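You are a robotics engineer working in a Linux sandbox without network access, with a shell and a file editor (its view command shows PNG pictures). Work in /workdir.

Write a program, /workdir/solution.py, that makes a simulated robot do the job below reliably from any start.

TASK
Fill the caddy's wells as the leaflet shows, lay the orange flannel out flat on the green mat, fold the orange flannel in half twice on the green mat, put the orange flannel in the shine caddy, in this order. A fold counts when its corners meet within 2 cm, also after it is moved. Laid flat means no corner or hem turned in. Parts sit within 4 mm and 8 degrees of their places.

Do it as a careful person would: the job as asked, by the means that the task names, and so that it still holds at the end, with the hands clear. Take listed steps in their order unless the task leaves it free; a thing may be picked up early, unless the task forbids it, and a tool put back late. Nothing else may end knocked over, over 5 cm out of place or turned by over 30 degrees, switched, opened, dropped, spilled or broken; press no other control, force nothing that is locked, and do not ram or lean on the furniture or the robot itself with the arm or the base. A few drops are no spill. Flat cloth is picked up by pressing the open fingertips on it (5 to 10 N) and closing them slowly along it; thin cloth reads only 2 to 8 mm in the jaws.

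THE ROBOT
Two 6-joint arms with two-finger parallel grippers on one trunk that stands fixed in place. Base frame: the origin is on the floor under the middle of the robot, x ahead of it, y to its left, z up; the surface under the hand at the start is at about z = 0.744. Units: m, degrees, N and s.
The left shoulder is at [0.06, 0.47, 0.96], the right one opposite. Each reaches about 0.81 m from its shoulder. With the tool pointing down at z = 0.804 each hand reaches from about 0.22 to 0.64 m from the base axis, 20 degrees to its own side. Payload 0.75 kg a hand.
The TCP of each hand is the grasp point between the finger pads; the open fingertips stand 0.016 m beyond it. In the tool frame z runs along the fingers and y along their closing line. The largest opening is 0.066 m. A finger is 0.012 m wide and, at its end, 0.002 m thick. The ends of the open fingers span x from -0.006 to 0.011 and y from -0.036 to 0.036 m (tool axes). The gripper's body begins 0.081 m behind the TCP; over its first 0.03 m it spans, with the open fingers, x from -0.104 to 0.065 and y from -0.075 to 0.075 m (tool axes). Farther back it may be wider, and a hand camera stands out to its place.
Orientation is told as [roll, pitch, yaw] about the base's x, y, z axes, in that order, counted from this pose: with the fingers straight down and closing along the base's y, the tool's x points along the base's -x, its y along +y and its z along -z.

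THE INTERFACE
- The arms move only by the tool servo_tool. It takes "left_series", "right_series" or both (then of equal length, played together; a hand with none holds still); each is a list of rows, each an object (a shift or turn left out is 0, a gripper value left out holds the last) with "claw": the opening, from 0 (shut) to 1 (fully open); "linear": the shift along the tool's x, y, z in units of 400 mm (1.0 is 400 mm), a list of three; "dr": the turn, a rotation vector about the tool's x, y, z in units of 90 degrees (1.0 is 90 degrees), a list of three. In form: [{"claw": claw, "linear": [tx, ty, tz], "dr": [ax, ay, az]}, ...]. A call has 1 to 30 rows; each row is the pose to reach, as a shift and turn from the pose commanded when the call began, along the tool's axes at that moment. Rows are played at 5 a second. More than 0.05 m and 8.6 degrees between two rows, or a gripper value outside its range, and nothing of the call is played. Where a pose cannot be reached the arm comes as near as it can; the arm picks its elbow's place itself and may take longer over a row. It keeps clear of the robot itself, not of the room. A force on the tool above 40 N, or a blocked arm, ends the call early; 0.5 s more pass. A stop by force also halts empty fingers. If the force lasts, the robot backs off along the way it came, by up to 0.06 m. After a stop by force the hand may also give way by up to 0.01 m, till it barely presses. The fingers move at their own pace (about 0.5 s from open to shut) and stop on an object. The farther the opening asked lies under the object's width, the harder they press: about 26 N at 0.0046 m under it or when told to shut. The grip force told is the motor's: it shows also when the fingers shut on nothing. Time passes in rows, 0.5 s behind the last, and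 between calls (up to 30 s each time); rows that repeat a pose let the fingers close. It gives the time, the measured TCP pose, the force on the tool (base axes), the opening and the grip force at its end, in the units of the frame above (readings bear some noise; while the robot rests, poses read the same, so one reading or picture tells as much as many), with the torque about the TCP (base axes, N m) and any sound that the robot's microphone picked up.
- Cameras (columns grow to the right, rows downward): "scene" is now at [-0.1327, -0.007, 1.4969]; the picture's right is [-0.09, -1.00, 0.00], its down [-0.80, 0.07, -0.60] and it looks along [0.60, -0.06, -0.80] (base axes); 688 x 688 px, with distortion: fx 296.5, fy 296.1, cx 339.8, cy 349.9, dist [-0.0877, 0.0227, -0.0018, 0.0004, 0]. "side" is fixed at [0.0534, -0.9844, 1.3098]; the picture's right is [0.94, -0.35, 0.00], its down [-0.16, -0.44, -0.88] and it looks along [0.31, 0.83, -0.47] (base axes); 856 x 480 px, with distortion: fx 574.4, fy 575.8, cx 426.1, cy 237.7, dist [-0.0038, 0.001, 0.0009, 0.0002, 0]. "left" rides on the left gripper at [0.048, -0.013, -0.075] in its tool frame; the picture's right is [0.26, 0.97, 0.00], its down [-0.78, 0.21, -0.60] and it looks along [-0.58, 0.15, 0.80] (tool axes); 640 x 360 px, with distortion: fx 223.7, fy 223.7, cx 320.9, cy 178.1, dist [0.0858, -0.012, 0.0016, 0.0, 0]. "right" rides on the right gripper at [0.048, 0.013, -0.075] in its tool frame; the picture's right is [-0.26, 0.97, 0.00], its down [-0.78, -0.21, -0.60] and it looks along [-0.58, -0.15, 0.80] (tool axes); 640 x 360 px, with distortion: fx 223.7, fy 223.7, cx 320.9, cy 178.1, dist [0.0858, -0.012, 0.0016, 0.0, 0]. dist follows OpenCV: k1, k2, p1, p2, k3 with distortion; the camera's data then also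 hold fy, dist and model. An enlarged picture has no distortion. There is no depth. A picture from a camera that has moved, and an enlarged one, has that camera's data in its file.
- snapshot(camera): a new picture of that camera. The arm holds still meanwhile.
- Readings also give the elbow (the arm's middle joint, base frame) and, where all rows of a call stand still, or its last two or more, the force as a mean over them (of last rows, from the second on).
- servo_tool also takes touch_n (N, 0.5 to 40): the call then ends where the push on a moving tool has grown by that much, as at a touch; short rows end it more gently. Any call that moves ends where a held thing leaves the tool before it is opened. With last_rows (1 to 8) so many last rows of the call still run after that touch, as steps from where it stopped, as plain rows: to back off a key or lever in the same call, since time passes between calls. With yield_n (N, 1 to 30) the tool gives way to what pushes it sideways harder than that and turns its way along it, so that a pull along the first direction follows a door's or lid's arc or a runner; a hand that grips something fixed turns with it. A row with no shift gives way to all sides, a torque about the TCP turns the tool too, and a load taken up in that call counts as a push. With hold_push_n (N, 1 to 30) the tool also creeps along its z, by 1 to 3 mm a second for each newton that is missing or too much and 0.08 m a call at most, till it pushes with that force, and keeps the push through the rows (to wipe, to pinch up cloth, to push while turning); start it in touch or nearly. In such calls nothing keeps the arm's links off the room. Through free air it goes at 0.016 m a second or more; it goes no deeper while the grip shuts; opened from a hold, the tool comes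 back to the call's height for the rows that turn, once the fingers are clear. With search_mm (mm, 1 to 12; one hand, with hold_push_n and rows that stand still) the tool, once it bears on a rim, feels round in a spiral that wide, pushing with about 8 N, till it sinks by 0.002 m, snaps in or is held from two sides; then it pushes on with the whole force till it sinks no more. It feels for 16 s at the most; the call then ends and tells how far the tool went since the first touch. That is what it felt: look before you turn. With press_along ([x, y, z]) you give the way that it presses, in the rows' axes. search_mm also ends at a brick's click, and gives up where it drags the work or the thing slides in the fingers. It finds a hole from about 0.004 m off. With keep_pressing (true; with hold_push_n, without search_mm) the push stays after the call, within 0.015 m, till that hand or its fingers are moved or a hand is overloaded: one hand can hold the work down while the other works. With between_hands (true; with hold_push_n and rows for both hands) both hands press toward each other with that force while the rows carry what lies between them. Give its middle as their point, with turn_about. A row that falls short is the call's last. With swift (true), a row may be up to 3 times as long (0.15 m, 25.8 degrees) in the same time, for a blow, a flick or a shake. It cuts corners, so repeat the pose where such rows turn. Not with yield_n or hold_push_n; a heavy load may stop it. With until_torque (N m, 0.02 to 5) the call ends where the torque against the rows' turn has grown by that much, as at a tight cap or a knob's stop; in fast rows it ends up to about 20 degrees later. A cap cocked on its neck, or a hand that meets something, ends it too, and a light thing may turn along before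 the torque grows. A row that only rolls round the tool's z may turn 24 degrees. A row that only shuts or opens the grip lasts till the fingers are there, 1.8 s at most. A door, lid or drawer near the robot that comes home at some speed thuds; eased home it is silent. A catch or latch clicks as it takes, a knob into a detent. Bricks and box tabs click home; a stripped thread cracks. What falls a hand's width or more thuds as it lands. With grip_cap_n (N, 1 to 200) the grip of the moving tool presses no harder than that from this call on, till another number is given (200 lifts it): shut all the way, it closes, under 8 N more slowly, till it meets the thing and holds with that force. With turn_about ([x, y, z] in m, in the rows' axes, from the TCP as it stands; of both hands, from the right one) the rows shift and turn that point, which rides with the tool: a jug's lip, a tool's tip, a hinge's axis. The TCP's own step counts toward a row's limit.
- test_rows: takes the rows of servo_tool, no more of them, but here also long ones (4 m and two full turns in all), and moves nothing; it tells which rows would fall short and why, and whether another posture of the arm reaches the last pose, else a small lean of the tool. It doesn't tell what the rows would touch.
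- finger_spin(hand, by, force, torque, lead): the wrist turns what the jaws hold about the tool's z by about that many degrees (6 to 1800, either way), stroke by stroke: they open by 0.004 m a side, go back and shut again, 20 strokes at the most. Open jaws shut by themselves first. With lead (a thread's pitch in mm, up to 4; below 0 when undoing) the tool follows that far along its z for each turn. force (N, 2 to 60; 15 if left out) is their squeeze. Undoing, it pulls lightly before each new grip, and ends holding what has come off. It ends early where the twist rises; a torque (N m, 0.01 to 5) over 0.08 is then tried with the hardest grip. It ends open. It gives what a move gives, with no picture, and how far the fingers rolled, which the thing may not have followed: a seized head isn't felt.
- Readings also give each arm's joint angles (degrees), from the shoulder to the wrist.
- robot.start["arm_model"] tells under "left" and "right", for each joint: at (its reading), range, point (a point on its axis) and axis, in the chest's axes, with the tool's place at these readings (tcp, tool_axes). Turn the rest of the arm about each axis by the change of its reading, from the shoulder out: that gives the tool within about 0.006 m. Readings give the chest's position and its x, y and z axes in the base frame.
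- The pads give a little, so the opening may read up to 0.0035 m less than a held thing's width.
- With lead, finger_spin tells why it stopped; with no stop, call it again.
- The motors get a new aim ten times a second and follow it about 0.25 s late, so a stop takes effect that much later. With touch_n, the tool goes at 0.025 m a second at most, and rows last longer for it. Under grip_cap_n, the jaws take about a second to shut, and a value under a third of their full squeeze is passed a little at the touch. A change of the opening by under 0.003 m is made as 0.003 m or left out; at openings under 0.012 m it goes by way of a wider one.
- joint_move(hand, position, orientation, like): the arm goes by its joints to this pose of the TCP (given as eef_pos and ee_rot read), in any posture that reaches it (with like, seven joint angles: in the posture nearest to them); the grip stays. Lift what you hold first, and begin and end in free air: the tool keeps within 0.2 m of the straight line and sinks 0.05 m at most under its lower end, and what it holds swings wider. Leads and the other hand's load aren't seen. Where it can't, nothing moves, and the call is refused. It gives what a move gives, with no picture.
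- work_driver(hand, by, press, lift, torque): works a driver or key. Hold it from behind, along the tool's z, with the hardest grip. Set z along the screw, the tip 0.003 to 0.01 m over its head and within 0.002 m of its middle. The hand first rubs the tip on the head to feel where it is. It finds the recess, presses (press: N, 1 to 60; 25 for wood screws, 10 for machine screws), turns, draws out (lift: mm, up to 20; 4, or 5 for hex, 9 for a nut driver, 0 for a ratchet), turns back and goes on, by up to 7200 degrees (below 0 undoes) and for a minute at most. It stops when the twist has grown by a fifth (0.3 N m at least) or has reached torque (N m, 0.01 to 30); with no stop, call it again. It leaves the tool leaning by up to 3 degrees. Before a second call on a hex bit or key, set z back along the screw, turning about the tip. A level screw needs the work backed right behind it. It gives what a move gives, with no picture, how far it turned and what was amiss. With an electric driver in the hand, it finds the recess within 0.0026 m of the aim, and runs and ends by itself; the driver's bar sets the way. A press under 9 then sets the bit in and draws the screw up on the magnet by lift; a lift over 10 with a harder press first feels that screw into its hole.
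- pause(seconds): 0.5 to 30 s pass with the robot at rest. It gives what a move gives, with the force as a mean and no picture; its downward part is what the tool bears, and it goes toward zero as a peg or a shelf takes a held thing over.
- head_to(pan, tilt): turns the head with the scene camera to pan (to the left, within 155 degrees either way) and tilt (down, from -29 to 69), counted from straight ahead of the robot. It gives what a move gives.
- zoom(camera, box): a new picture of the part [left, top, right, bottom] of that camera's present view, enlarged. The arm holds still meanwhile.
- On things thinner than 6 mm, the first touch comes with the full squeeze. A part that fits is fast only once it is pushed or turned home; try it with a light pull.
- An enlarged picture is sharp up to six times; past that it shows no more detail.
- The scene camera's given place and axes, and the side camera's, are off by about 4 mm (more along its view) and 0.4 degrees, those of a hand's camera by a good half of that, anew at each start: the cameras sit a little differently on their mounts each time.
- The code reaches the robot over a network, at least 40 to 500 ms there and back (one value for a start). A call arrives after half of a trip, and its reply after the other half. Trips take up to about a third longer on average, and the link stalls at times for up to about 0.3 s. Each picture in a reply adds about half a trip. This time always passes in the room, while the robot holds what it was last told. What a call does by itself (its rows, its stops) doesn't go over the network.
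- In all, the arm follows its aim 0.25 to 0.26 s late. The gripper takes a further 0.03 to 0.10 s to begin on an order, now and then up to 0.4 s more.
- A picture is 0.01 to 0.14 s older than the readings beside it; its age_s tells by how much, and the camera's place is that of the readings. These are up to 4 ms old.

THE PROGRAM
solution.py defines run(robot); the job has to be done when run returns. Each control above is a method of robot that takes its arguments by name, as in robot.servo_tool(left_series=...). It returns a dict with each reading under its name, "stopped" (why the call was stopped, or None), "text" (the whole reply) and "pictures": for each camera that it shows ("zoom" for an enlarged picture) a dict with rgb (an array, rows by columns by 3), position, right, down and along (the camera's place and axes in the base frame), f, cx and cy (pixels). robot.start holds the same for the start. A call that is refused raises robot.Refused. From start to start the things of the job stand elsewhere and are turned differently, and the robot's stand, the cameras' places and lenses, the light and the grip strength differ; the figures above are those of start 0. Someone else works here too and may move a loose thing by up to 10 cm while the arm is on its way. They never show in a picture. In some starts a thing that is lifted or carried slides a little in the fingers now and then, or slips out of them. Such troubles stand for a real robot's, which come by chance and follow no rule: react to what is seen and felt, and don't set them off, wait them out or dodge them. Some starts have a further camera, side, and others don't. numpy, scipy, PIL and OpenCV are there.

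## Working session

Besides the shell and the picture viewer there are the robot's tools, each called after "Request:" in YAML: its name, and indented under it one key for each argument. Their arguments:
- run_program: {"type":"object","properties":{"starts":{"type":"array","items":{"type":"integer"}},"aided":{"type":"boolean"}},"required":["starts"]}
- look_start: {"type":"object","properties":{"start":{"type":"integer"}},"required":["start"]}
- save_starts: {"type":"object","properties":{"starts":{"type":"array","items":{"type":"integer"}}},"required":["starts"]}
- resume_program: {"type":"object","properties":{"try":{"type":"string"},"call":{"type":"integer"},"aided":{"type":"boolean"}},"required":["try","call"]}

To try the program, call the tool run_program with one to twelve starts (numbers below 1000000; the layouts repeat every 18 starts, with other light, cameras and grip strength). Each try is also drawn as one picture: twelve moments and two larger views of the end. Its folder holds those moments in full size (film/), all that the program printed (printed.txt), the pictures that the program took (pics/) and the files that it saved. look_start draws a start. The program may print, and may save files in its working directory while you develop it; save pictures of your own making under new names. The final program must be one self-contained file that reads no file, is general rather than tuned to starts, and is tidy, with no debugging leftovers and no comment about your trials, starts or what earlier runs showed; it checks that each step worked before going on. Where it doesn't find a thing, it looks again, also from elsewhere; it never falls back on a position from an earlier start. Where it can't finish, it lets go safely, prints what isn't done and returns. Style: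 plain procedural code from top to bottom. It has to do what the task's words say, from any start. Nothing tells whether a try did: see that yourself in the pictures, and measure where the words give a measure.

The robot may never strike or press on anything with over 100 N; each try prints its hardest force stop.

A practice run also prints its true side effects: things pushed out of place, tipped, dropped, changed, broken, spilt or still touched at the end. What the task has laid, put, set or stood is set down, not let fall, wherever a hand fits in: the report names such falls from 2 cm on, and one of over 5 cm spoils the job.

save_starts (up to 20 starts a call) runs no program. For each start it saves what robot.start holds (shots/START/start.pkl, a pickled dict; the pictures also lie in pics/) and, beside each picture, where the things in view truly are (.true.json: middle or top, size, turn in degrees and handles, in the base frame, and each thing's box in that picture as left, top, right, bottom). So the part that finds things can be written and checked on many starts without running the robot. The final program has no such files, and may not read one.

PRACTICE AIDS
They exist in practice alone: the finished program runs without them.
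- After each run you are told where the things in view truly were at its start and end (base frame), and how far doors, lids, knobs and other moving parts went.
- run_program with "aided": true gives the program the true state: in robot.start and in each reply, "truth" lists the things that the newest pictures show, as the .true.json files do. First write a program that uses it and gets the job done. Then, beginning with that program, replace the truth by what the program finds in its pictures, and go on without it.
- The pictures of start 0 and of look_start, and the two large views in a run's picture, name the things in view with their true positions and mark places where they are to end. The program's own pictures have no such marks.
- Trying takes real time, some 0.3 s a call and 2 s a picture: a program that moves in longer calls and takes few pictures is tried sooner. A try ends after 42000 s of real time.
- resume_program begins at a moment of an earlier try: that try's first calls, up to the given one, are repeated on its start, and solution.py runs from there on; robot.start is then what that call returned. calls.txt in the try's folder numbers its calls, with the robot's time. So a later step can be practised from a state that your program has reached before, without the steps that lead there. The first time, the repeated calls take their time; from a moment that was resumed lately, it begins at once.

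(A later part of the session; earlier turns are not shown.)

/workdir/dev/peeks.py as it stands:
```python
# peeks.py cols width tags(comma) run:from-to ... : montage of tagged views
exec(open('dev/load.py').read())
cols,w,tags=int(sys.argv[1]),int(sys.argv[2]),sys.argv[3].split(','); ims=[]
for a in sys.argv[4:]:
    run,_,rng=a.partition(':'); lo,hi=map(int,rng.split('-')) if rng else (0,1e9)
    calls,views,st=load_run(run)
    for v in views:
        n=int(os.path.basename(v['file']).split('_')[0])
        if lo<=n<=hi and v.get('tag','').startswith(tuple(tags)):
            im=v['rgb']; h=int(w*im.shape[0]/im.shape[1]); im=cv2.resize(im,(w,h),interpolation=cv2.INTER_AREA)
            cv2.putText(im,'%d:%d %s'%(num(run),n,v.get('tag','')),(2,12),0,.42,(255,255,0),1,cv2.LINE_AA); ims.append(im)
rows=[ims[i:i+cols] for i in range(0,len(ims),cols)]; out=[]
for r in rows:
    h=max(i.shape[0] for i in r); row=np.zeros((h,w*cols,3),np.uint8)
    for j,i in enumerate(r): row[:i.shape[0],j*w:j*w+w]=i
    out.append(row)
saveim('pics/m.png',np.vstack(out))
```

Request:
run_program:
  starts: [1,3,5,7,11,12,14,16,22,24,26,35]
  aided: true

```text
start 1: the program ran to its end; ended at 440 s after 233 calls; force stops 1, the hardest at 56 N; side effects: none; picture: runs/105_start1/film.png
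truly, at the start (base frame, m): wax tin middle [0.344, 0.299, 0.753], turned -88.0 degrees; dauber middle [0.312, 0.089, 0.779], turned -42.0 degrees; cream jar middle [0.4, 0.086, 0.764], turned -93.0 degrees; edge dye bottle middle [0.374, 0.156, 0.777], turned -101.0 degrees; orange flannel middle [0.636, 0.19, 0.753], its own corners [[0.668, 0.173, 0.741], [0.637, 0.086, 0.741], [0.622, 0.079, 0.749], [0.544, 0.26, 0.741]], 37% lying open; green mat top [0.495, -0.135, 0.744], turned -90.0 degrees; caddy top [0.525, -0.46, 0.746], turned -90.0 degrees; shine caddy middle [0.485, -0.46, 0.756], turned -90.0 degrees; leaflet middle [0.767, -0.334, 0.873], turned -96.0 degrees
truly, at the end (base frame, m): wax tin middle [0.344, 0.299, 0.753], turned -88.0 degrees; dauber middle [0.366, 0.068, 0.753], turned 89.0 degrees; cream jar middle [0.355, 0.14, 0.764], turned -67.0 degrees; edge dye bottle middle [0.345, 0.181, 0.777], turned -105.0 degrees; orange flannel middle [0.436, 0.031, 0.76], its own corners [[0.557, 0.08, 0.743], [0.36, -0.051, 0.768], [0.362, -0.064, 0.752], [0.454, 0.022, 0.746]], 26% lying open; green mat top [0.495, -0.135, 0.744], turned -90.0 degrees; caddy top [0.525, -0.46, 0.746], turned -90.0 degrees; dark heel lift middle [0.394, 0.623, 0.761], turned 0.0 degrees; rubber top piece middle [0.394, 0.535, 0.762], turned 0.0 degrees; steel shank middle [0.43, 0.473, 0.76], turned 0.0 degrees; dark heel lift middle [0.494, 0.623, 0.761], turned 0.0 degrees; leather sole middle [0.495, 0.723, 0.768], turned 0.0 degrees; cork filler middle [0.497, 0.536, 0.76], turned 0.0 degrees; parts board middle [0.495, 0.615, 0.756], turned -90.0 degrees; heel dowel middle [0.523, 0.475, 0.769], turned 0.0 degrees; shine caddy middle [0.485, -0.46,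 0.756], turned -90.0 degrees
<run_path>.Trouble: the flannel would not lie flat

start 3: the program ran to its end; ended at 240 s after 131 calls; force stops 0; side effects: none; picture: runs/105_start3/film.png
truly, at the start (base frame, m): wax tin middle [0.38, 0.354, 0.753], turned -11.0 degrees; dauber middle [0.336, 0.139, 0.779], turned -23.0 degrees; cream jar middle [0.301, 0.279, 0.764], turned 109.0 degrees; edge dye bottle middle [0.296, 0.374, 0.777], turned -120.0 degrees; orange flannel middle [0.579, 0.285, 0.755], its own corners [[0.613, 0.268, 0.741], [0.58, 0.194, 0.741], [0.61, 0.187, 0.741], [0.486, 0.32, 0.741]], 35% lying open; green mat top [0.445, -0.085, 0.744], turned -90.0 degrees; caddy top [0.475, -0.41, 0.746], turned -90.0 degrees; steel shank middle [0.38, 0.523, 0.76], turned 0.0 degrees; heel dowel middle [0.473, 0.525, 0.769], turned 0.0 degrees; heel dowel middle [0.518, 0.525, 0.769], turned 0.0 degrees; rubber top piece middle [0.344, 0.585, 0.762], turned 0.0 degrees; cork filler middle [0.447, 0.586, 0.76], turned 0.0 degrees; toe plate middle [0.541, 0.585, 0.761], turned 0.0 degrees
truly, at the end (base frame, m): wax tin middle [0.38, 0.354, 0.753], turned -11.0 degrees; dauber middle [0.577, 0.099, 0.754], turned -160.0 degrees; cream jar middle [0.301, 0.279, 0.764], turned 109.0 degrees; edge dye bottle middle [0.296, 0.374, 0.777], turned -120.0 degrees; orange flannel middle [0.53, 0.033, 0.755], its own corners [[0.638, 0.114, 0.741], [0.617, 0.019, 0.756], [0.607, 0.027, 0.758], [0.506, -0.081, 0.745]], 31% lying open; green mat top [0.445, -0.085, 0.744], turned -90.0 degrees; caddy top [0.475, -0.41, 0.746], turned -90.0 degrees; rubber top piece middle [0.344, 0.585, 0.762], turned 0.0 degrees; dark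 heel lift middle [0.344, 0.673, 0.761], turned 0.0 degrees; steel shank middle [0.38, 0.523, 0.76], turned 0.0 degrees; cork filler middle [0.447, 0.586, 0.76], turned 0.0 degrees; dark heel lift middle [0.444, 0.673, 0.761], turned 0.0 degrees; parts board middle [0.445, 0.665, 0.756], turned -90.0 degrees; heel dowel middle [0.473, 0.525, 0.769], turned 0.0 degrees; leather sole middle [0.445, 0.773, 0.768], turned 0.0 degrees; heel dowel middle [0.518, 0.525, 0.769], turned 0.0 degrees
<run_path>.Trouble: the folded flannel is out of reach

start 5: the program ran to its end; ended at 277 s after 158 calls; force stops 0; side effects: none; picture: runs/105_start5/film.png
truly, at the start (base frame, m): wax tin middle [0.352, 0.513, 0.753], turned 90.0 degrees; dauber middle [0.337, 0.302, 0.779], turned -141.0 degrees; cream jar middle [0.345, 0.402, 0.764], turned -33.0 degrees; edge dye bottle middle [0.435, 0.313, 0.777], turned 137.0 degrees; orange flannel middle [0.593, 0.403, 0.756], its own corners [[0.616, 0.38, 0.741], [0.583, 0.298, 0.741], [0.624, 0.305, 0.742], [0.514, 0.458, 0.741]], 32% lying open; green mat top [0.445, 0.065, 0.744], turned -90.0 degrees; caddy top [0.475, -0.26, 0.746], turned -90.0 degrees; shine caddy middle [0.435, -0.26, 0.756], turned -90.0 degrees; steel shank middle [0.38, 0.673, 0.76], turned 0.0 degrees; heel dowel middle [0.473, 0.675, 0.769], turned 0.0 degrees; heel dowel middle [0.518, 0.675, 0.769], turned 0.0 degrees
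truly, at the end (base frame, m): wax tin middle [0.352, 0.513, 0.753], turned 90.0 degrees; dauber middle [0.337, 0.302, 0.779], turned -141.0 degrees; cream jar middle [0.345, 0.402, 0.764], turned -33.0 degrees; edge dye bottle middle [0.435, 0.313, 0.777], turned 137.0 degrees; orange flannel middle [0.477, -0.262, 0.751], its own corners [[0.479, -0.17, 0.751], [0.472, -0.183, 0.757], [0.465, -0.168, 0.747], [0.468, -0.171, 0.757]], 26% lying open; green mat top [0.445, 0.065, 0.744], turned -90.0 degrees; caddy top [0.475, -0.26, 0.746], turned -90.0 degrees; steel shank middle [0.38, 0.673, 0.76], turned 0.0 degrees; rubber top piece middle [0.344, 0.735, 0.762], turned 0.0 degrees; heel dowel middle [0.473, 0.675, 0.769], turned 0.0 degrees; cork filler middle [0.447, 0.736, 0.76], turned 0.0 degrees; dark heel lift middle [0.344, 0.823, 0.761], turned 0.0 degrees; toe half middle [0.478, -0.698, 0.761], turned 0.0 degrees; heel dowel middle [0.518, 0.675, 0.769], turned 0.0 degrees; toe half middle [0.477, -0.782, 0.761], turned 0.0 degrees; dark heel lift middle [0.444, 0.823, 0.761], turned 0.0 degrees

start 7: the program ran to its end; ended at 206 s after 119 calls; force stops 0; side effects: none; picture: runs/105_start7/film.png
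truly, at the start (base frame, m): wax tin middle [0.327, 0.327, 0.753], turned 171.0 degrees; dauber middle [0.307, 0.157, 0.779], turned -72.0 degrees; cream jar middle [0.402, 0.125, 0.764], turned -127.0 degrees; edge dye bottle middle [0.305, 0.067, 0.777], turned -38.0 degrees; orange flannel middle [0.548, 0.2, 0.755], its own corners [[0.584, 0.195, 0.741], [0.605, 0.104, 0.741], [0.622, 0.14, 0.743], [0.471, 0.199, 0.741]], 32% lying open; green mat top [0.445, -0.135, 0.744], turned -90.0 degrees; caddy top [0.475, -0.46, 0.746], turned -90.0 degrees; shine caddy middle [0.435, -0.46, 0.756], turned -90.0 degrees; leaflet middle [0.724, -0.276, 0.873], turned -93.0 degrees
truly, at the end (base frame, m): wax tin middle [0.327, 0.327, 0.753], turned 171.0 degrees; dauber middle [0.307, 0.157, 0.779], turned -72.0 degrees; cream jar middle [0.402, 0.125, 0.764], turned -127.0 degrees; edge dye bottle middle [0.293, 0.075, 0.777], turned -38.0 degrees; orange flannel middle [0.45, -0.039, 0.748], its own corners [[0.279, -0.118, 0.747], [0.409, 0.102, 0.741], [0.623, 0.0, 0.754], [0.538, -0.174, 0.754]], 81% lying open; green mat top [0.445, -0.135, 0.744], turned -90.0 degrees; caddy top [0.475, -0.46, 0.746], turned -90.0 degrees; dark heel lift middle [0.344, 0.623, 0.761], turned 0.0 degrees; rubber top piece middle [0.344, 0.535, 0.762], turned 0.0 degrees; dark heel lift middle [0.444, 0.623, 0.761], turned 0.0 degrees; steel shank middle [0.38, 0.473, 0.76], turned 0.0 degrees; cork filler middle [0.447, 0.536, 0.76], turned 0.0 degrees; leather sole middle [0.445, 0.723, 0.768], turned 0.0 degrees; parts board middle [0.445, 0.615, 0.756], turned -90.0 degrees; heel dowel middle [0.473, 0.475, 0.769], turned 0.0 degrees; shine caddy middle [0.435, -0.46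, 0.756], turned -90.0 degrees
<run_path>.Trouble: the flannel's hem is out of reach

start 11: the program ran to its end; ended at 320 s after 174 calls; force stops 0; side effects: none; picture: runs/105_start11/film.png
truly, at the start (base frame, m): wax tin middle [0.306, 0.321, 0.753], turned -24.0 degrees; dauber middle [0.272, 0.21, 0.779], turned -115.0 degrees; cream jar middle [0.415, 0.285, 0.764], turned -65.0 degrees; edge dye bottle middle [0.326, 0.234, 0.777], turned -170.0 degrees; orange flannel middle [0.534, 0.423, 0.756], its own corners [[0.554, 0.404, 0.741], [0.522, 0.324, 0.761], [0.565, 0.345, 0.751], [0.458, 0.468, 0.741]], 29% lying open; green mat top [0.445, 0.015, 0.744], turned -90.0 degrees; caddy top [0.475, -0.31, 0.746], turned -90.0 degrees; steel shank middle [0.38, 0.623, 0.76], turned 0.0 degrees
truly, at the end (base frame, m): wax tin middle [0.306, 0.321, 0.753], turned -24.0 degrees; dauber middle [0.272, 0.21, 0.779], turned -115.0 degrees; cream jar middle [0.415, 0.285, 0.764], turned -65.0 degrees; edge dye bottle middle [0.326, 0.234, 0.777], turned -170.0 degrees; orange flannel middle [0.465, -0.296, 0.751], its own corners [[0.461, -0.226, 0.77], [0.436, -0.219, 0.748], [0.452, -0.195, 0.75], [0.437, -0.201, 0.749]], 28% lying open; green mat top [0.445, 0.015, 0.744], turned -90.0 degrees; caddy top [0.477, -0.307, 0.746], turned -90.0 degrees; rubber top piece middle [0.344, 0.685, 0.762], turned 0.0 degrees; steel shank middle [0.38, 0.623, 0.76], turned 0.0 degrees; dark heel lift middle [0.344, 0.773, 0.761], turned 0.0 degrees; cork filler middle [0.447, 0.686, 0.76], turned 0.0 degrees; heel dowel middle [0.473, 0.625, 0.769], turned 0.0 degrees; dark heel lift middle [0.444, 0.773, 0.761], turned 0.0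 degrees; heel dowel middle [0.518, 0.625, 0.769], turned 0.0 degrees; toe half middle [0.478, -0.748, 0.761], turned 0.0 degrees; parts board middle [0.445, 0.765, 0.756], turned -90.0 degrees

start 12: the program ran to its end; ended at 387 s after 192 calls; force stops 0; side effects: none; picture: runs/105_start12/film.png
truly, at the start (base frame, m): wax tin middle [0.24, 0.217, 0.753], turned 143.0 degrees; dauber middle [0.265, 0.424, 0.779], turned 169.0 degrees; cream jar middle [0.317, 0.267, 0.764], turned -90.0 degrees; edge dye bottle middle [0.333, 0.174, 0.777], turned -100.0 degrees; orange flannel middle [0.496, 0.279, 0.756], its own corners [[0.525, 0.268, 0.741], [0.498, 0.177, 0.741], [0.547, 0.194, 0.744], [0.43, 0.31, 0.741]], 29% lying open; green mat top [0.395, -0.085, 0.744], turned -90.0 degrees; caddy top [0.425, -0.41, 0.746], turned -90.0 degrees; steel shank middle [0.33, 0.523, 0.76], turned 0.0 degrees; heel dowel middle [0.423, 0.525, 0.769], turned 0.0 degrees; heel dowel middle [0.468, 0.525, 0.769], turned 0.0 degrees; cork filler middle [0.397, 0.586, 0.76], turned 0.0 degrees; rubber top piece middle [0.294, 0.585, 0.762], turned 0.0 degrees
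truly, at the end (base frame, m): wax tin middle [0.24, 0.217, 0.753], turned 143.0 degrees; dauber middle [0.265, 0.424, 0.779], turned 169.0 degrees; cream jar middle [0.317, 0.267, 0.764], turned -90.0 degrees; edge dye bottle middle [0.333, 0.174, 0.777], turned -100.0 degrees; orange flannel middle [0.423, -0.405, 0.751], its own corners [[0.442, -0.331, 0.749], [0.414, -0.336, 0.761], [0.41, -0.312, 0.75], [0.41, -0.316, 0.754]], 27% lying open; green mat top [0.395, -0.085, 0.744], turned -90.0 degrees; caddy top [0.425, -0.41, 0.746], turned -90.0 degrees; rubber top piece middle [0.294, 0.585, 0.762], turned 0.0 degrees; dark heel lift middle [0.294, 0.673, 0.761], turned 0.0 degrees; dark heel lift middle [0.394, 0.673, 0.761], turned 0.0 degrees; cork filler middle [0.397, 0.586, 0.76], turned 0.0 degrees; steel shank middle [0.33, 0.523, 0.76], turned 0.0 degrees; parts board middle [0.395, 0.665, 0.756], turned -90.0 degrees; heel dowel middle [0.423, 0.525, 0.769], turned 0.0 degrees; leather sole middle [0.395, 0.773, 0.768], turned 0.0 degrees; heel dowel middle [0.468, 0.525, 0.769], turned 0.0 degrees

start 14: the program ran to its end; ended at 294 s after 154 calls; force stops 0; side effects: none; picture: runs/105_start14/film.png
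truly, at the start (base frame, m): wax tin middle [0.238, 0.553, 0.753], turned 164.0 degrees; dauber middle [0.225, 0.315, 0.779], turned -136.0 degrees; cream jar middle [0.325, 0.525, 0.764], turned -42.0 degrees; edge dye bottle middle [0.285, 0.388, 0.777], turned -92.0 degrees; orange flannel middle [0.476, 0.44, 0.755], its own corners [[0.515, 0.427, 0.741], [0.477, 0.344, 0.741], [0.482, 0.336, 0.743], [0.403, 0.479, 0.742]], 37% lying open; green mat top [0.345, 0.065, 0.744], turned -90.0 degrees; caddy top [0.375, -0.26, 0.746], turned -90.0 degrees; shine caddy middle [0.335, -0.26, 0.756], turned -90.0 degrees; leaflet middle [0.627, -0.01, 0.873], turned -94.0 degrees; heel dowel middle [0.372, 0.675, 0.769], turned 0.0 degrees; heel dowel middle [0.417, 0.675, 0.769], turned 0.0 degrees; steel shank middle [0.28, 0.673, 0.76], turned 0.0 degrees; cork filler middle [0.347, 0.736, 0.76], turned 0.0 degrees
truly, at the end (base frame, m): wax tin middle [0.238, 0.553, 0.753], turned 164.0 degrees; dauber middle [0.225, 0.315, 0.779], turned -136.0 degrees; cream jar middle [0.325, 0.525, 0.764], turned -42.0 degrees; edge dye bottle middle [0.285, 0.388, 0.777], turned -92.0 degrees; orange flannel middle [0.379, -0.259, 0.75], its own corners [[0.377, -0.172, 0.758], [0.367, -0.198, 0.768], [0.367, -0.163, 0.748], [0.37, -0.167, 0.758]], 27% lying open; green mat top [0.345, 0.065, 0.744], turned -90.0 degrees; caddy top [0.375, -0.26, 0.746], turned -90.0 degrees; steel shank middle [0.28, 0.673, 0.76], turned 0.0 degrees; heel dowel middle [0.372, 0.675, 0.769], turned 0.0 degrees; rubber top piece middle [0.244, 0.735, 0.762], turned 0.0 degrees; toe half middle [0.378, -0.698, 0.761], turned 0.0 degrees; heel dowel middle [0.417, 0.675, 0.769], turned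 0.0 degrees; cork filler middle [0.347, 0.736, 0.76], turned 0.0 degrees; toe half middle [0.378, -0.782, 0.761], turned 0.0 degrees; toe plate middle [0.441, 0.735, 0.761], turned 0.0 degrees; dark heel lift middle [0.244, 0.823, 0.761], turned 0.0 degrees

start 16: the program ran to its end; ended at 461 s after 240 calls; force stops 0; side effects: none; picture: runs/105_start16/film.png
truly, at the start (base frame, m): wax tin middle [0.326, 0.432, 0.753], turned -46.0 degrees; dauber middle [0.463, 0.463, 0.779], turned -102.0 degrees; cream jar middle [0.451, 0.294, 0.764], turned 157.0 degrees; edge dye bottle middle [0.341, 0.328, 0.777], turned 33.0 degrees; orange flannel middle [0.623, 0.375, 0.757], its own corners [[0.663, 0.368, 0.741], [0.658, 0.281, 0.741], [0.696, 0.303, 0.743], [0.518, 0.397, 0.741]], 30% lying open; green mat top [0.495, 0.015, 0.744], turned -90.0 degrees; caddy top [0.525, -0.31, 0.746], turned -90.0 degrees; steel shank middle [0.43, 0.623, 0.76], turned 0.0 degrees; shine caddy middle [0.485, -0.31, 0.756], turned -90.0 degrees
truly, at the end (base frame, m): wax tin middle [0.326, 0.432, 0.753], turned -46.0 degrees; dauber middle [0.463, 0.463, 0.779], turned -102.0 degrees; cream jar middle [0.451, 0.294, 0.764], turned 157.0 degrees; edge dye bottle middle [0.341, 0.328, 0.777], turned 33.0 degrees; orange flannel middle [0.527, -0.315, 0.751], its own corners [[0.568, -0.248, 0.747], [0.552, -0.262, 0.75], [0.508, -0.23, 0.747], [0.512, -0.234, 0.75]], 26% lying open; green mat top [0.495, 0.015, 0.744], turned -90.0 degrees; caddy top [0.525, -0.31, 0.746], turned -90.0 degrees; rubber top piece middle [0.394, 0.685, 0.762], turned 0.0 degrees; steel shank middle [0.43, 0.623, 0.76], turned 0.0 degrees; dark heel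 lift middle [0.394, 0.773, 0.761], turned 0.0 degrees; cork filler middle [0.497, 0.686, 0.76], turned 0.0 degrees; heel dowel middle [0.523, 0.625, 0.769], turned 0.0 degrees; dark heel lift middle [0.494, 0.773, 0.761], turned 0.0 degrees; toe half middle [0.528, -0.748, 0.761], turned 0.0 degrees; parts board middle [0.495, 0.765, 0.756], turned -90.0 degrees; heel dowel middle [0.568, 0.625, 0.769], turned 0.0 degrees

start 22: the program ran to its end; ended at 489 s after 275 calls; force stops 0; side effects: none; picture: runs/105_start22/film.png
truly, at the start (base frame, m): wax tin middle [0.343, 0.172, 0.753], turned 34.0 degrees; dauber middle [0.35, 0.304, 0.779], turned 171.0 degrees; cream jar middle [0.47, 0.357, 0.764], turned -118.0 degrees; edge dye bottle middle [0.453, 0.156, 0.777], turned -59.0 degrees; orange flannel middle [0.635, 0.193, 0.757], its own corners [[0.657, 0.172, 0.741], [0.649, 0.104, 0.758], [0.65, 0.091, 0.761], [0.579, 0.271, 0.741]], 29% lying open; green mat top [0.495, -0.135, 0.744], turned -90.0 degrees; caddy top [0.525, -0.46, 0.746], turned -90.0 degrees; steel shank middle [0.43, 0.473, 0.76], turned 0.0 degrees; heel dowel middle [0.522, 0.475, 0.769], turned 0.0 degrees; heel dowel middle [0.567, 0.475, 0.769], turned 0.0 degrees; rubber top piece middle [0.394, 0.535, 0.762], turned 0.0 degrees; cork filler middle [0.497, 0.536, 0.76], turned 0.0 degrees
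truly, at the end (base frame, m): wax tin middle [0.343, 0.172, 0.753], turned 34.0 degrees; dauber middle [0.35, 0.304, 0.779], turned 171.0 degrees; cream jar middle [0.47, 0.357, 0.764], turned -118.0 degrees; edge dye bottle middle [0.517, 0.211, 0.757], turned 25.0 degrees; orange flannel middle [0.527, -0.464, 0.752], its own corners [[0.523, -0.356, 0.755], [0.498, -0.38, 0.751], [0.526, -0.386, 0.748], [0.519, -0.387, 0.747]], 29% lying open; green mat top [0.495, -0.135, 0.744], turned -90.0 degrees; caddy top [0.525, -0.46, 0.746], turned -90.0 degrees; dark heel lift middle [0.394, 0.623, 0.761], turned 0.0 degrees; rubber top piece middle [0.394, 0.535, 0.762], turned 0.0 degrees; steel shank middle [0.43, 0.473, 0.76], turned 0.0 degrees; dark heel lift middle [0.494, 0.623, 0.761], turned 0.0 degrees; cork filler middle [0.497, 0.536, 0.76], turned 0.0 degrees; leather sole middle [0.495, 0.723, 0.768], turned 0.0 degrees; parts board middle [0.495, 0.615, 0.756], turned -90.0 degrees; shine caddy middle [0.485, -0.46, 0.756], turned -90.0 degrees; heel dowel middle [0.522, 0.475, 0.769], turned 0.0 degrees

start 24: the program ran to its end; ended at 305 s after 156 calls; force stops 0; side effects: none; picture: runs/105_start24/film.png
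truly, at the start (base frame, m): wax tin middle [0.394, 0.424, 0.753], turned 115.0 degrees; dauber middle [0.274, 0.415, 0.779], turned 19.0 degrees; cream jar middle [0.302, 0.221, 0.764], turned 175.0 degrees; edge dye bottle middle [0.315, 0.492, 0.777], turned -34.0 degrees; orange flannel middle [0.558, 0.342, 0.756], its own corners [[0.584, 0.334, 0.741], [0.557, 0.244, 0.741], [0.604, 0.265, 0.744], [0.483, 0.371, 0.741]], 31% lying open; green mat top [0.445, -0.035, 0.744], turned -90.0 degrees; caddy top [0.475, -0.36, 0.746], turned -90.0 degrees; heel dowel middle [0.473, 0.575, 0.769], turned 0.0 degrees; steel shank middle [0.38, 0.573, 0.76], turned 0.0 degrees; heel dowel middle [0.518, 0.575, 0.769], turned 0.0 degrees; cork filler middle [0.447, 0.636, 0.76], turned 0.0 degrees; rubber top piece middle [0.344, 0.635, 0.762], turned 0.0 degrees; toe plate middle [0.541, 0.635, 0.761], turned 0.0 degrees; dark heel lift middle [0.444, 0.723, 0.761], turned 0.0 degrees; dark heel lift middle [0.344, 0.723, 0.761], turned 0.0 degrees; parts board middle [0.445, 0.715, 0.756], turned -90.0 degrees
truly, at the end (base frame, m): wax tin middle [0.394, 0.424, 0.753], turned 115.0 degrees; dauber middle [0.274, 0.415, 0.779], turned 19.0 degrees; cream jar middle [0.302, 0.221, 0.764], turned 175.0 degrees; edge dye bottle middle [0.315, 0.492, 0.777], turned -34.0 degrees; orange flannel middle [0.482, -0.307, 0.755], its own corners [[0.487, -0.172, 0.745], [0.57, -0.389, 0.781], [0.572, -0.388, 0.789], [0.467, -0.17, 0.75]], 46% lying open; green mat top [0.445, -0.035, 0.744], turned -90.0 degrees; caddy top [0.474, -0.369, 0.746], turned -91.0 degrees; rubber top piece middle [0.344, 0.635, 0.762], turned 0.0 degrees; steel shank middle [0.38, 0.573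, 0.76], turned 0.0 degrees; dark heel lift middle [0.344, 0.723, 0.761], turned 0.0 degrees; cork filler middle [0.447, 0.636, 0.76], turned 0.0 degrees; heel dowel middle [0.473, 0.575, 0.769], turned 0.0 degrees; dark heel lift middle [0.444, 0.723, 0.761], turned 0.0 degrees; parts board middle [0.445, 0.715, 0.756], turned -90.0 degrees; heel dowel middle [0.518, 0.575, 0.769], turned 0.0 degrees; leather sole middle [0.445, 0.823, 0.768], turned 0.0 degrees

start 26: the program ran to its end; ended at 331 s after 173 calls; force stops 0; side effects: none; picture: runs/105_start26/film.png
truly, at the start (base frame, m): wax tin middle [0.316, 0.468, 0.753], turned -174.0 degrees; dauber middle [0.309, 0.185, 0.779], turned -164.0 degrees; cream jar middle [0.394, 0.195, 0.764], turned 44.0 degrees; edge dye bottle middle [0.406, 0.272, 0.777], turned 138.0 degrees; orange flannel middle [0.556, 0.331, 0.755], its own corners [[0.589, 0.317, 0.741], [0.557, 0.23, 0.743], [0.543, 0.22, 0.741], [0.475, 0.381, 0.741]], 39% lying open; green mat top [0.445, -0.035, 0.744], turned -90.0 degrees; caddy top [0.475, -0.36, 0.746], turned -90.0 degrees
truly, at the end (base frame, m): wax tin middle [0.316, 0.468, 0.753], turned -174.0 degrees; dauber middle [0.309, 0.185, 0.779], turned -164.0 degrees; cream jar middle [0.414, 0.208, 0.764], turned 67.0 degrees; edge dye bottle middle [0.406, 0.272, 0.777], turned 138.0 degrees; orange flannel middle [0.478, -0.36, 0.751], its own corners [[0.477, -0.26, 0.754], [0.48, -0.273, 0.747], [0.474, -0.29, 0.761], [0.461, -0.274, 0.769]], 28% lying open; green mat top [0.445, -0.035, 0.744], turned -90.0 degrees; caddy top [0.475, -0.36, 0.746], turned -90.0 degrees; rubber top piece middle [0.344, 0.635, 0.762], turned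 0.0 degrees; steel shank middle [0.38, 0.573, 0.76], turned 0.0 degrees; dark heel lift middle [0.344, 0.723, 0.761], turned 0.0 degrees; cork filler middle [0.447, 0.636, 0.76], turned 0.0 degrees; heel dowel middle [0.472, 0.575, 0.769], turned 0.0 degrees; dark heel lift middle [0.444, 0.723, 0.761], turned 0.0 degrees; parts board middle [0.445, 0.715, 0.756], turned -90.0 degrees; heel dowel middle [0.517, 0.575, 0.769], turned 0.0 degrees; leather sole middle [0.445, 0.823, 0.768], turned 0.0 degrees

start 35: the program ran to its end; ended at 480 s after 252 calls; force stops 0; side effects: none; picture: runs/105_start35/film.png
truly, at the start (base frame, m): wax tin middle [0.442, 0.344, 0.753], turned -144.0 degrees; dauber middle [0.472, 0.154, 0.779], turned -143.0 degrees; cream jar middle [0.358, 0.198, 0.764], turned -116.0 degrees; edge dye bottle middle [0.357, 0.264, 0.777], turned 8.0 degrees; orange flannel middle [0.558, 0.2, 0.756], its own corners [[0.594, 0.169, 0.741], [0.555, 0.093, 0.741], [0.59, 0.123, 0.757], [0.467, 0.304, 0.741]], 32% lying open; green mat top [0.495, -0.135, 0.744], turned -90.0 degrees; caddy top [0.525, -0.46, 0.746], turned -90.0 degrees; steel shank middle [0.43, 0.473, 0.76], turned 0.0 degrees; heel dowel middle [0.523, 0.475, 0.769], turned 0.0 degrees; heel dowel middle [0.568, 0.475, 0.769], turned 0.0 degrees; rubber top piece middle [0.394, 0.535, 0.762], turned 0.0 degrees; cork filler middle [0.497, 0.536, 0.76], turned 0.0 degrees
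truly, at the end (base frame, m): wax tin middle [0.442, 0.344, 0.753], turned -144.0 degrees; dauber middle [0.463, 0.188, 0.779], turned -77.0 degrees; cream jar middle [0.33, 0.2, 0.764], turned -114.0 degrees; edge dye bottle middle [0.357, 0.264, 0.777], turned 8.0 degrees; orange flannel middle [0.491, -0.1, 0.746], its own corners [[0.368, 0.042, 0.756], [0.362, -0.218, 0.761], [0.589, -0.241, 0.747], [0.594, 0.031, 0.748]], 90% lying open; green mat top [0.495, -0.135, 0.744], turned -90.0 degrees; caddy top [0.525, -0.46, 0.746], turned -90.0 degrees; dark heel lift middle [0.394, 0.623, 0.761], turned 0.0 degrees; rubber top piece middle [0.394, 0.535, 0.762], turned 0.0 degrees; steel shank middle [0.43, 0.473, 0.76], turned 0.0 degrees; dark heel lift middle [0.494, 0.623, 0.761], turned 0.0 degrees; leather sole middle [0.495, 0.723, 0.768], turned 0.0 degrees; cork filler middle [0.497, 0.536, 0.76], turned 0.0 degrees; parts board middle [0.495, 0.615, 0.756], turned -90.0 degrees; shine caddy middle [0.485, -0.46, 0.756], turned -90.0 degrees; heel dowel middle [0.523, 0.475, 0.769], turned 0.0 degrees
<run_path>.Trouble: the flannel would not lie flat
```

```bash
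cd /workdir; cat dev/t70.py; for r in runs/105_start*; do echo "== $r $(grep -c 'MARK look round' $r/log.txt) rounds"; grep -E "PAIRS|HEM|DOUBLED|FOLD LINE|Trouble:|SHORT|STOPPED" $r/log.txt | sed -n '/FOLD LINE/,$p' | cut -d' ' -f3- | cut -c1-70 | tr -s ' ' | tr '\n' ';'; echo; done
```

```text
# corners relative to the lowest one, per stage: t70.py runs...
import sys,re,ast,numpy as np
for run in sys.argv[1:]:
    print('==',run, [l.split('VARIANT')[1].strip() for l in open(run+'/log.txt') if 'VARIANT' in l])
    for l in open(run+'/log.txt'):
        m=re.match(r'(\d+) t\d+ CLOTH (look (first_fold|ironed|patted|stow|carried|second_fold|missed|crimped|squeezed)|stowed|end|up|laid|opened|patted|set)\b.*?(\[\[.*?\]\])',l)
        if not m: continue
        c=np.array(ast.literal_eval(m.group(4)))*1000
        d=np.linalg.norm(c[:,None]-c[None],axis=2); dxy=np.linalg.norm((c[:,None]-c[None])[...,:2],axis=2)
        tag=m.group(2).replace('look ','')
        if d.max()>200:
            o=np.argsort(-c[:,1]); L=c[o[:2]]; R=c[o[2:]]
            L=L[np.argsort(L[:,2])]; R=R[np.argsort(R[:,2])]
            print('%4s %-11s L %s z0 %.0f R %s z0 %.0f'%(m.group(1),tag,np.round(L[1]-L[0]).astype(int),L[0,2]-744,np.round(R[1]-R[0]).astype(int),R[0,2]-744))
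        else:
            b=np.argmin(c[:,2])
            print('%4s %-11s'%(m.group(1),tag),' '.join('(%3.0f %3.0f %2.0f)'%tuple(p) for p in c-np.r_[c[b,:2],744]),'max3 %.0f maxxy %.0f'%(d.max(),dxy.max()))
== runs/105_start1 10 rounds

== runs/105_start11 4 rounds
FOLD LINE [ 0.4431 -0.0057 0.745 ] 91.2 [56. 58.] near 135;PAIRS [ 24. 40. 251. 269. 274. 292.];DOUBLED [0.02 0.076 0.07 ];PAIRS [ 23. 39. 251. 268. 273. 290.];HEM ['0.0030', '0.0083'];FOLD LINE [ 0.4478 -0.0008 0.745 ] 82.4 [71. 69.] near 140;PAIRS [16. 17. 27. 36. 43. 43.];PAIRS [17. 17. 28. 35. 43. 43.];PAIRS [16. 18. 29. 34. 38. 41.];
== runs/105_start12 4 rounds
FOLD LINE [ 0.4266 -0.0573 0.745 ] 89.7 [62. 62.] near 138;PAIRS [ 9. 26. 261. 264. 268. 271.];DOUBLED [0.074 0.071 0.07 ];PAIRS [ 9. 26. 261. 263. 268. 269.];HEM ['0.0076', '0.0089'];FOLD LINE [ 0.4371 -0.0044 0.745 ] 89.1 [62. 63.] near 139;PAIRS [ 9. 19. 27. 30. 34. 34.];PAIRS [ 9. 18. 27. 30. 30. 37.];PAIRS [ 6. 22. 27. 31. 36. 37.];
== runs/105_start14 3 rounds
FOLD LINE [0.3913 0.0318 0.745 ] 92.4 [66. 66.] near 138;PAIRS [ 15. 30. 265. 269. 271. 274.];DOUBLED [0.066 0.066 0.069];PAIRS [ 14. 26. 266. 270. 273. 277.];HEM ['0.0033', '0.0078'];FOLD LINE [ 0.3925 -0.0073 0.745 ] 86.1 [62. 64.] near 141;PAIRS [13. 17. 19. 25. 30. 39.];PAIRS [ 9. 16. 19. 22. 24. 36.];PAIRS [ 9. 11. 17. 30. 33. 40.];
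== runs/105_start16 7 rounds
FOLD LINE [ 0.5163 -0.0071 0.745 ] 95.5 [62. 61.] near 137;PAIRS [ 24. 51. 241. 246. 256. 257.];DOUBLED [0.075 0.073 0.074];PAIRS [ 24. 50. 242. 245. 259. 261.];STOPPED servo_tool stopped in row 8 (left hand): the held thing left t;HEM ['0.0038', '0.0037'];FOLD LINE [0.4846 0.001 0.745 ] 83.4 [63. 66.] near 140;PAIRS [27. 50. 53. 55. 59. 78.];PAIRS [31. 50. 52. 56. 57. 77.];PAIRS [ 6. 21. 49. 54. 58. 63.];
== runs/105_start22 8 rounds
FOLD LINE [ 0.4882 -0.1064 0.745 ] 89.4 [62. 63.] near 140;PAIRS [ 11. 31. 257. 258. 268. 269.];DOUBLED [0.072 0.067 0.066];PAIRS [ 11. 30. 256. 256. 268. 268.];STOPPED servo_tool stopped in row 6 (right hand): the held thing left ;HEM ['0.0032', '0.0036'];FOLD LINE [ 0.4779 -0.039 0.745 ] 81.9 [64. 64.] near 142;PAIRS [ 7. 18. 23. 29. 33. 34.];PAIRS [ 6. 20. 24. 31. 32. 32.];PAIRS [ 7. 22. 29. 31. 32. 35.];
== runs/105_start24 3 rounds
FOLD LINE [ 0.4332 -0.0052 0.745 ] 76.9 [62. 63.] near 140;PAIRS [ 12. 21. 255. 262. 264. 272.];PAIRS [ 12. 22. 251. 259. 260. 269.];STOPPED servo_tool stopped in row 10 (right hand): the held thing left;PAIRS [ 8. 21. 235. 236. 244. 245.];
== runs/105_start26 4 rounds
FOLD LINE [ 0.4446 -0.0032 0.745 ] 89.9 [62. 63.] near 138;PAIRS [ 16. 24. 264. 269. 275. 281.];DOUBLED [0.079 0.073 0.07 ];PAIRS [ 16. 24. 265. 271. 276. 283.];STOPPED servo_tool stopped in row 10 (right hand): the held thing left;HEM ['0.0029', '0.0025'];FOLD LINE [ 0.4308 -0.0018 0.745 ] 86.3 [62. 61.] near 136;PAIRS [16. 17. 25. 26. 28. 32.];PAIRS [15. 18. 20. 25. 29. 32.];PAIRS [15. 22. 23. 26. 29. 31.];
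== runs/105_start3 4 rounds
FOLD LINE [ 0.4424 -0.0538 0.745 ] 92.5 [57. 58.] near 135;PAIRS [ 11. 242. 264. 267. 272. 277.];DOUBLED [0.085 0.053 0.087];PAIRS [ 9. 240. 263. 267. 272. 274.];HEM ['0.0032', '0.0025'];FOLD LINE [0.4405 0.0086 0.745 ] 62.8 [56. 33.] near 101;PAIRS [ 13. 94. 98. 148. 150. 236.];folded flannel is out of reach;
== runs/105_start35 10 rounds

== runs/105_start5 3 rounds
FOLD LINE [0.4572 0.0303 0.745 ] 87.9 [65. 63.] near 139;PAIRS [ 5. 20. 267. 267. 270. 271.];DOUBLED [0.073 0.071 0.071];PAIRS [ 4. 20. 270. 271. 275. 276.];STOPPED servo_tool stopped in row 8 (right hand): the held thing left ;HEM ['0.0033', '0.0032'];FOLD LINE [ 0.4319 -0.0081 0.745 ] 88.7 [62. 63.] near 141;PAIRS [ 6. 6. 11. 12. 13. 19.];PAIRS [ 6. 8. 9. 11. 14. 18.];PAIRS [11. 13. 13. 15. 16. 19.];
== runs/105_start7 4 rounds
```

```bash
cd /workdir && python3 dev/peeks.py 6 250 "look laid,look first_fold,look drawn,look second_fold,look turned" runs/105_start{5,11,12,14,16,22,24,26}
```

```text
(no output)
```

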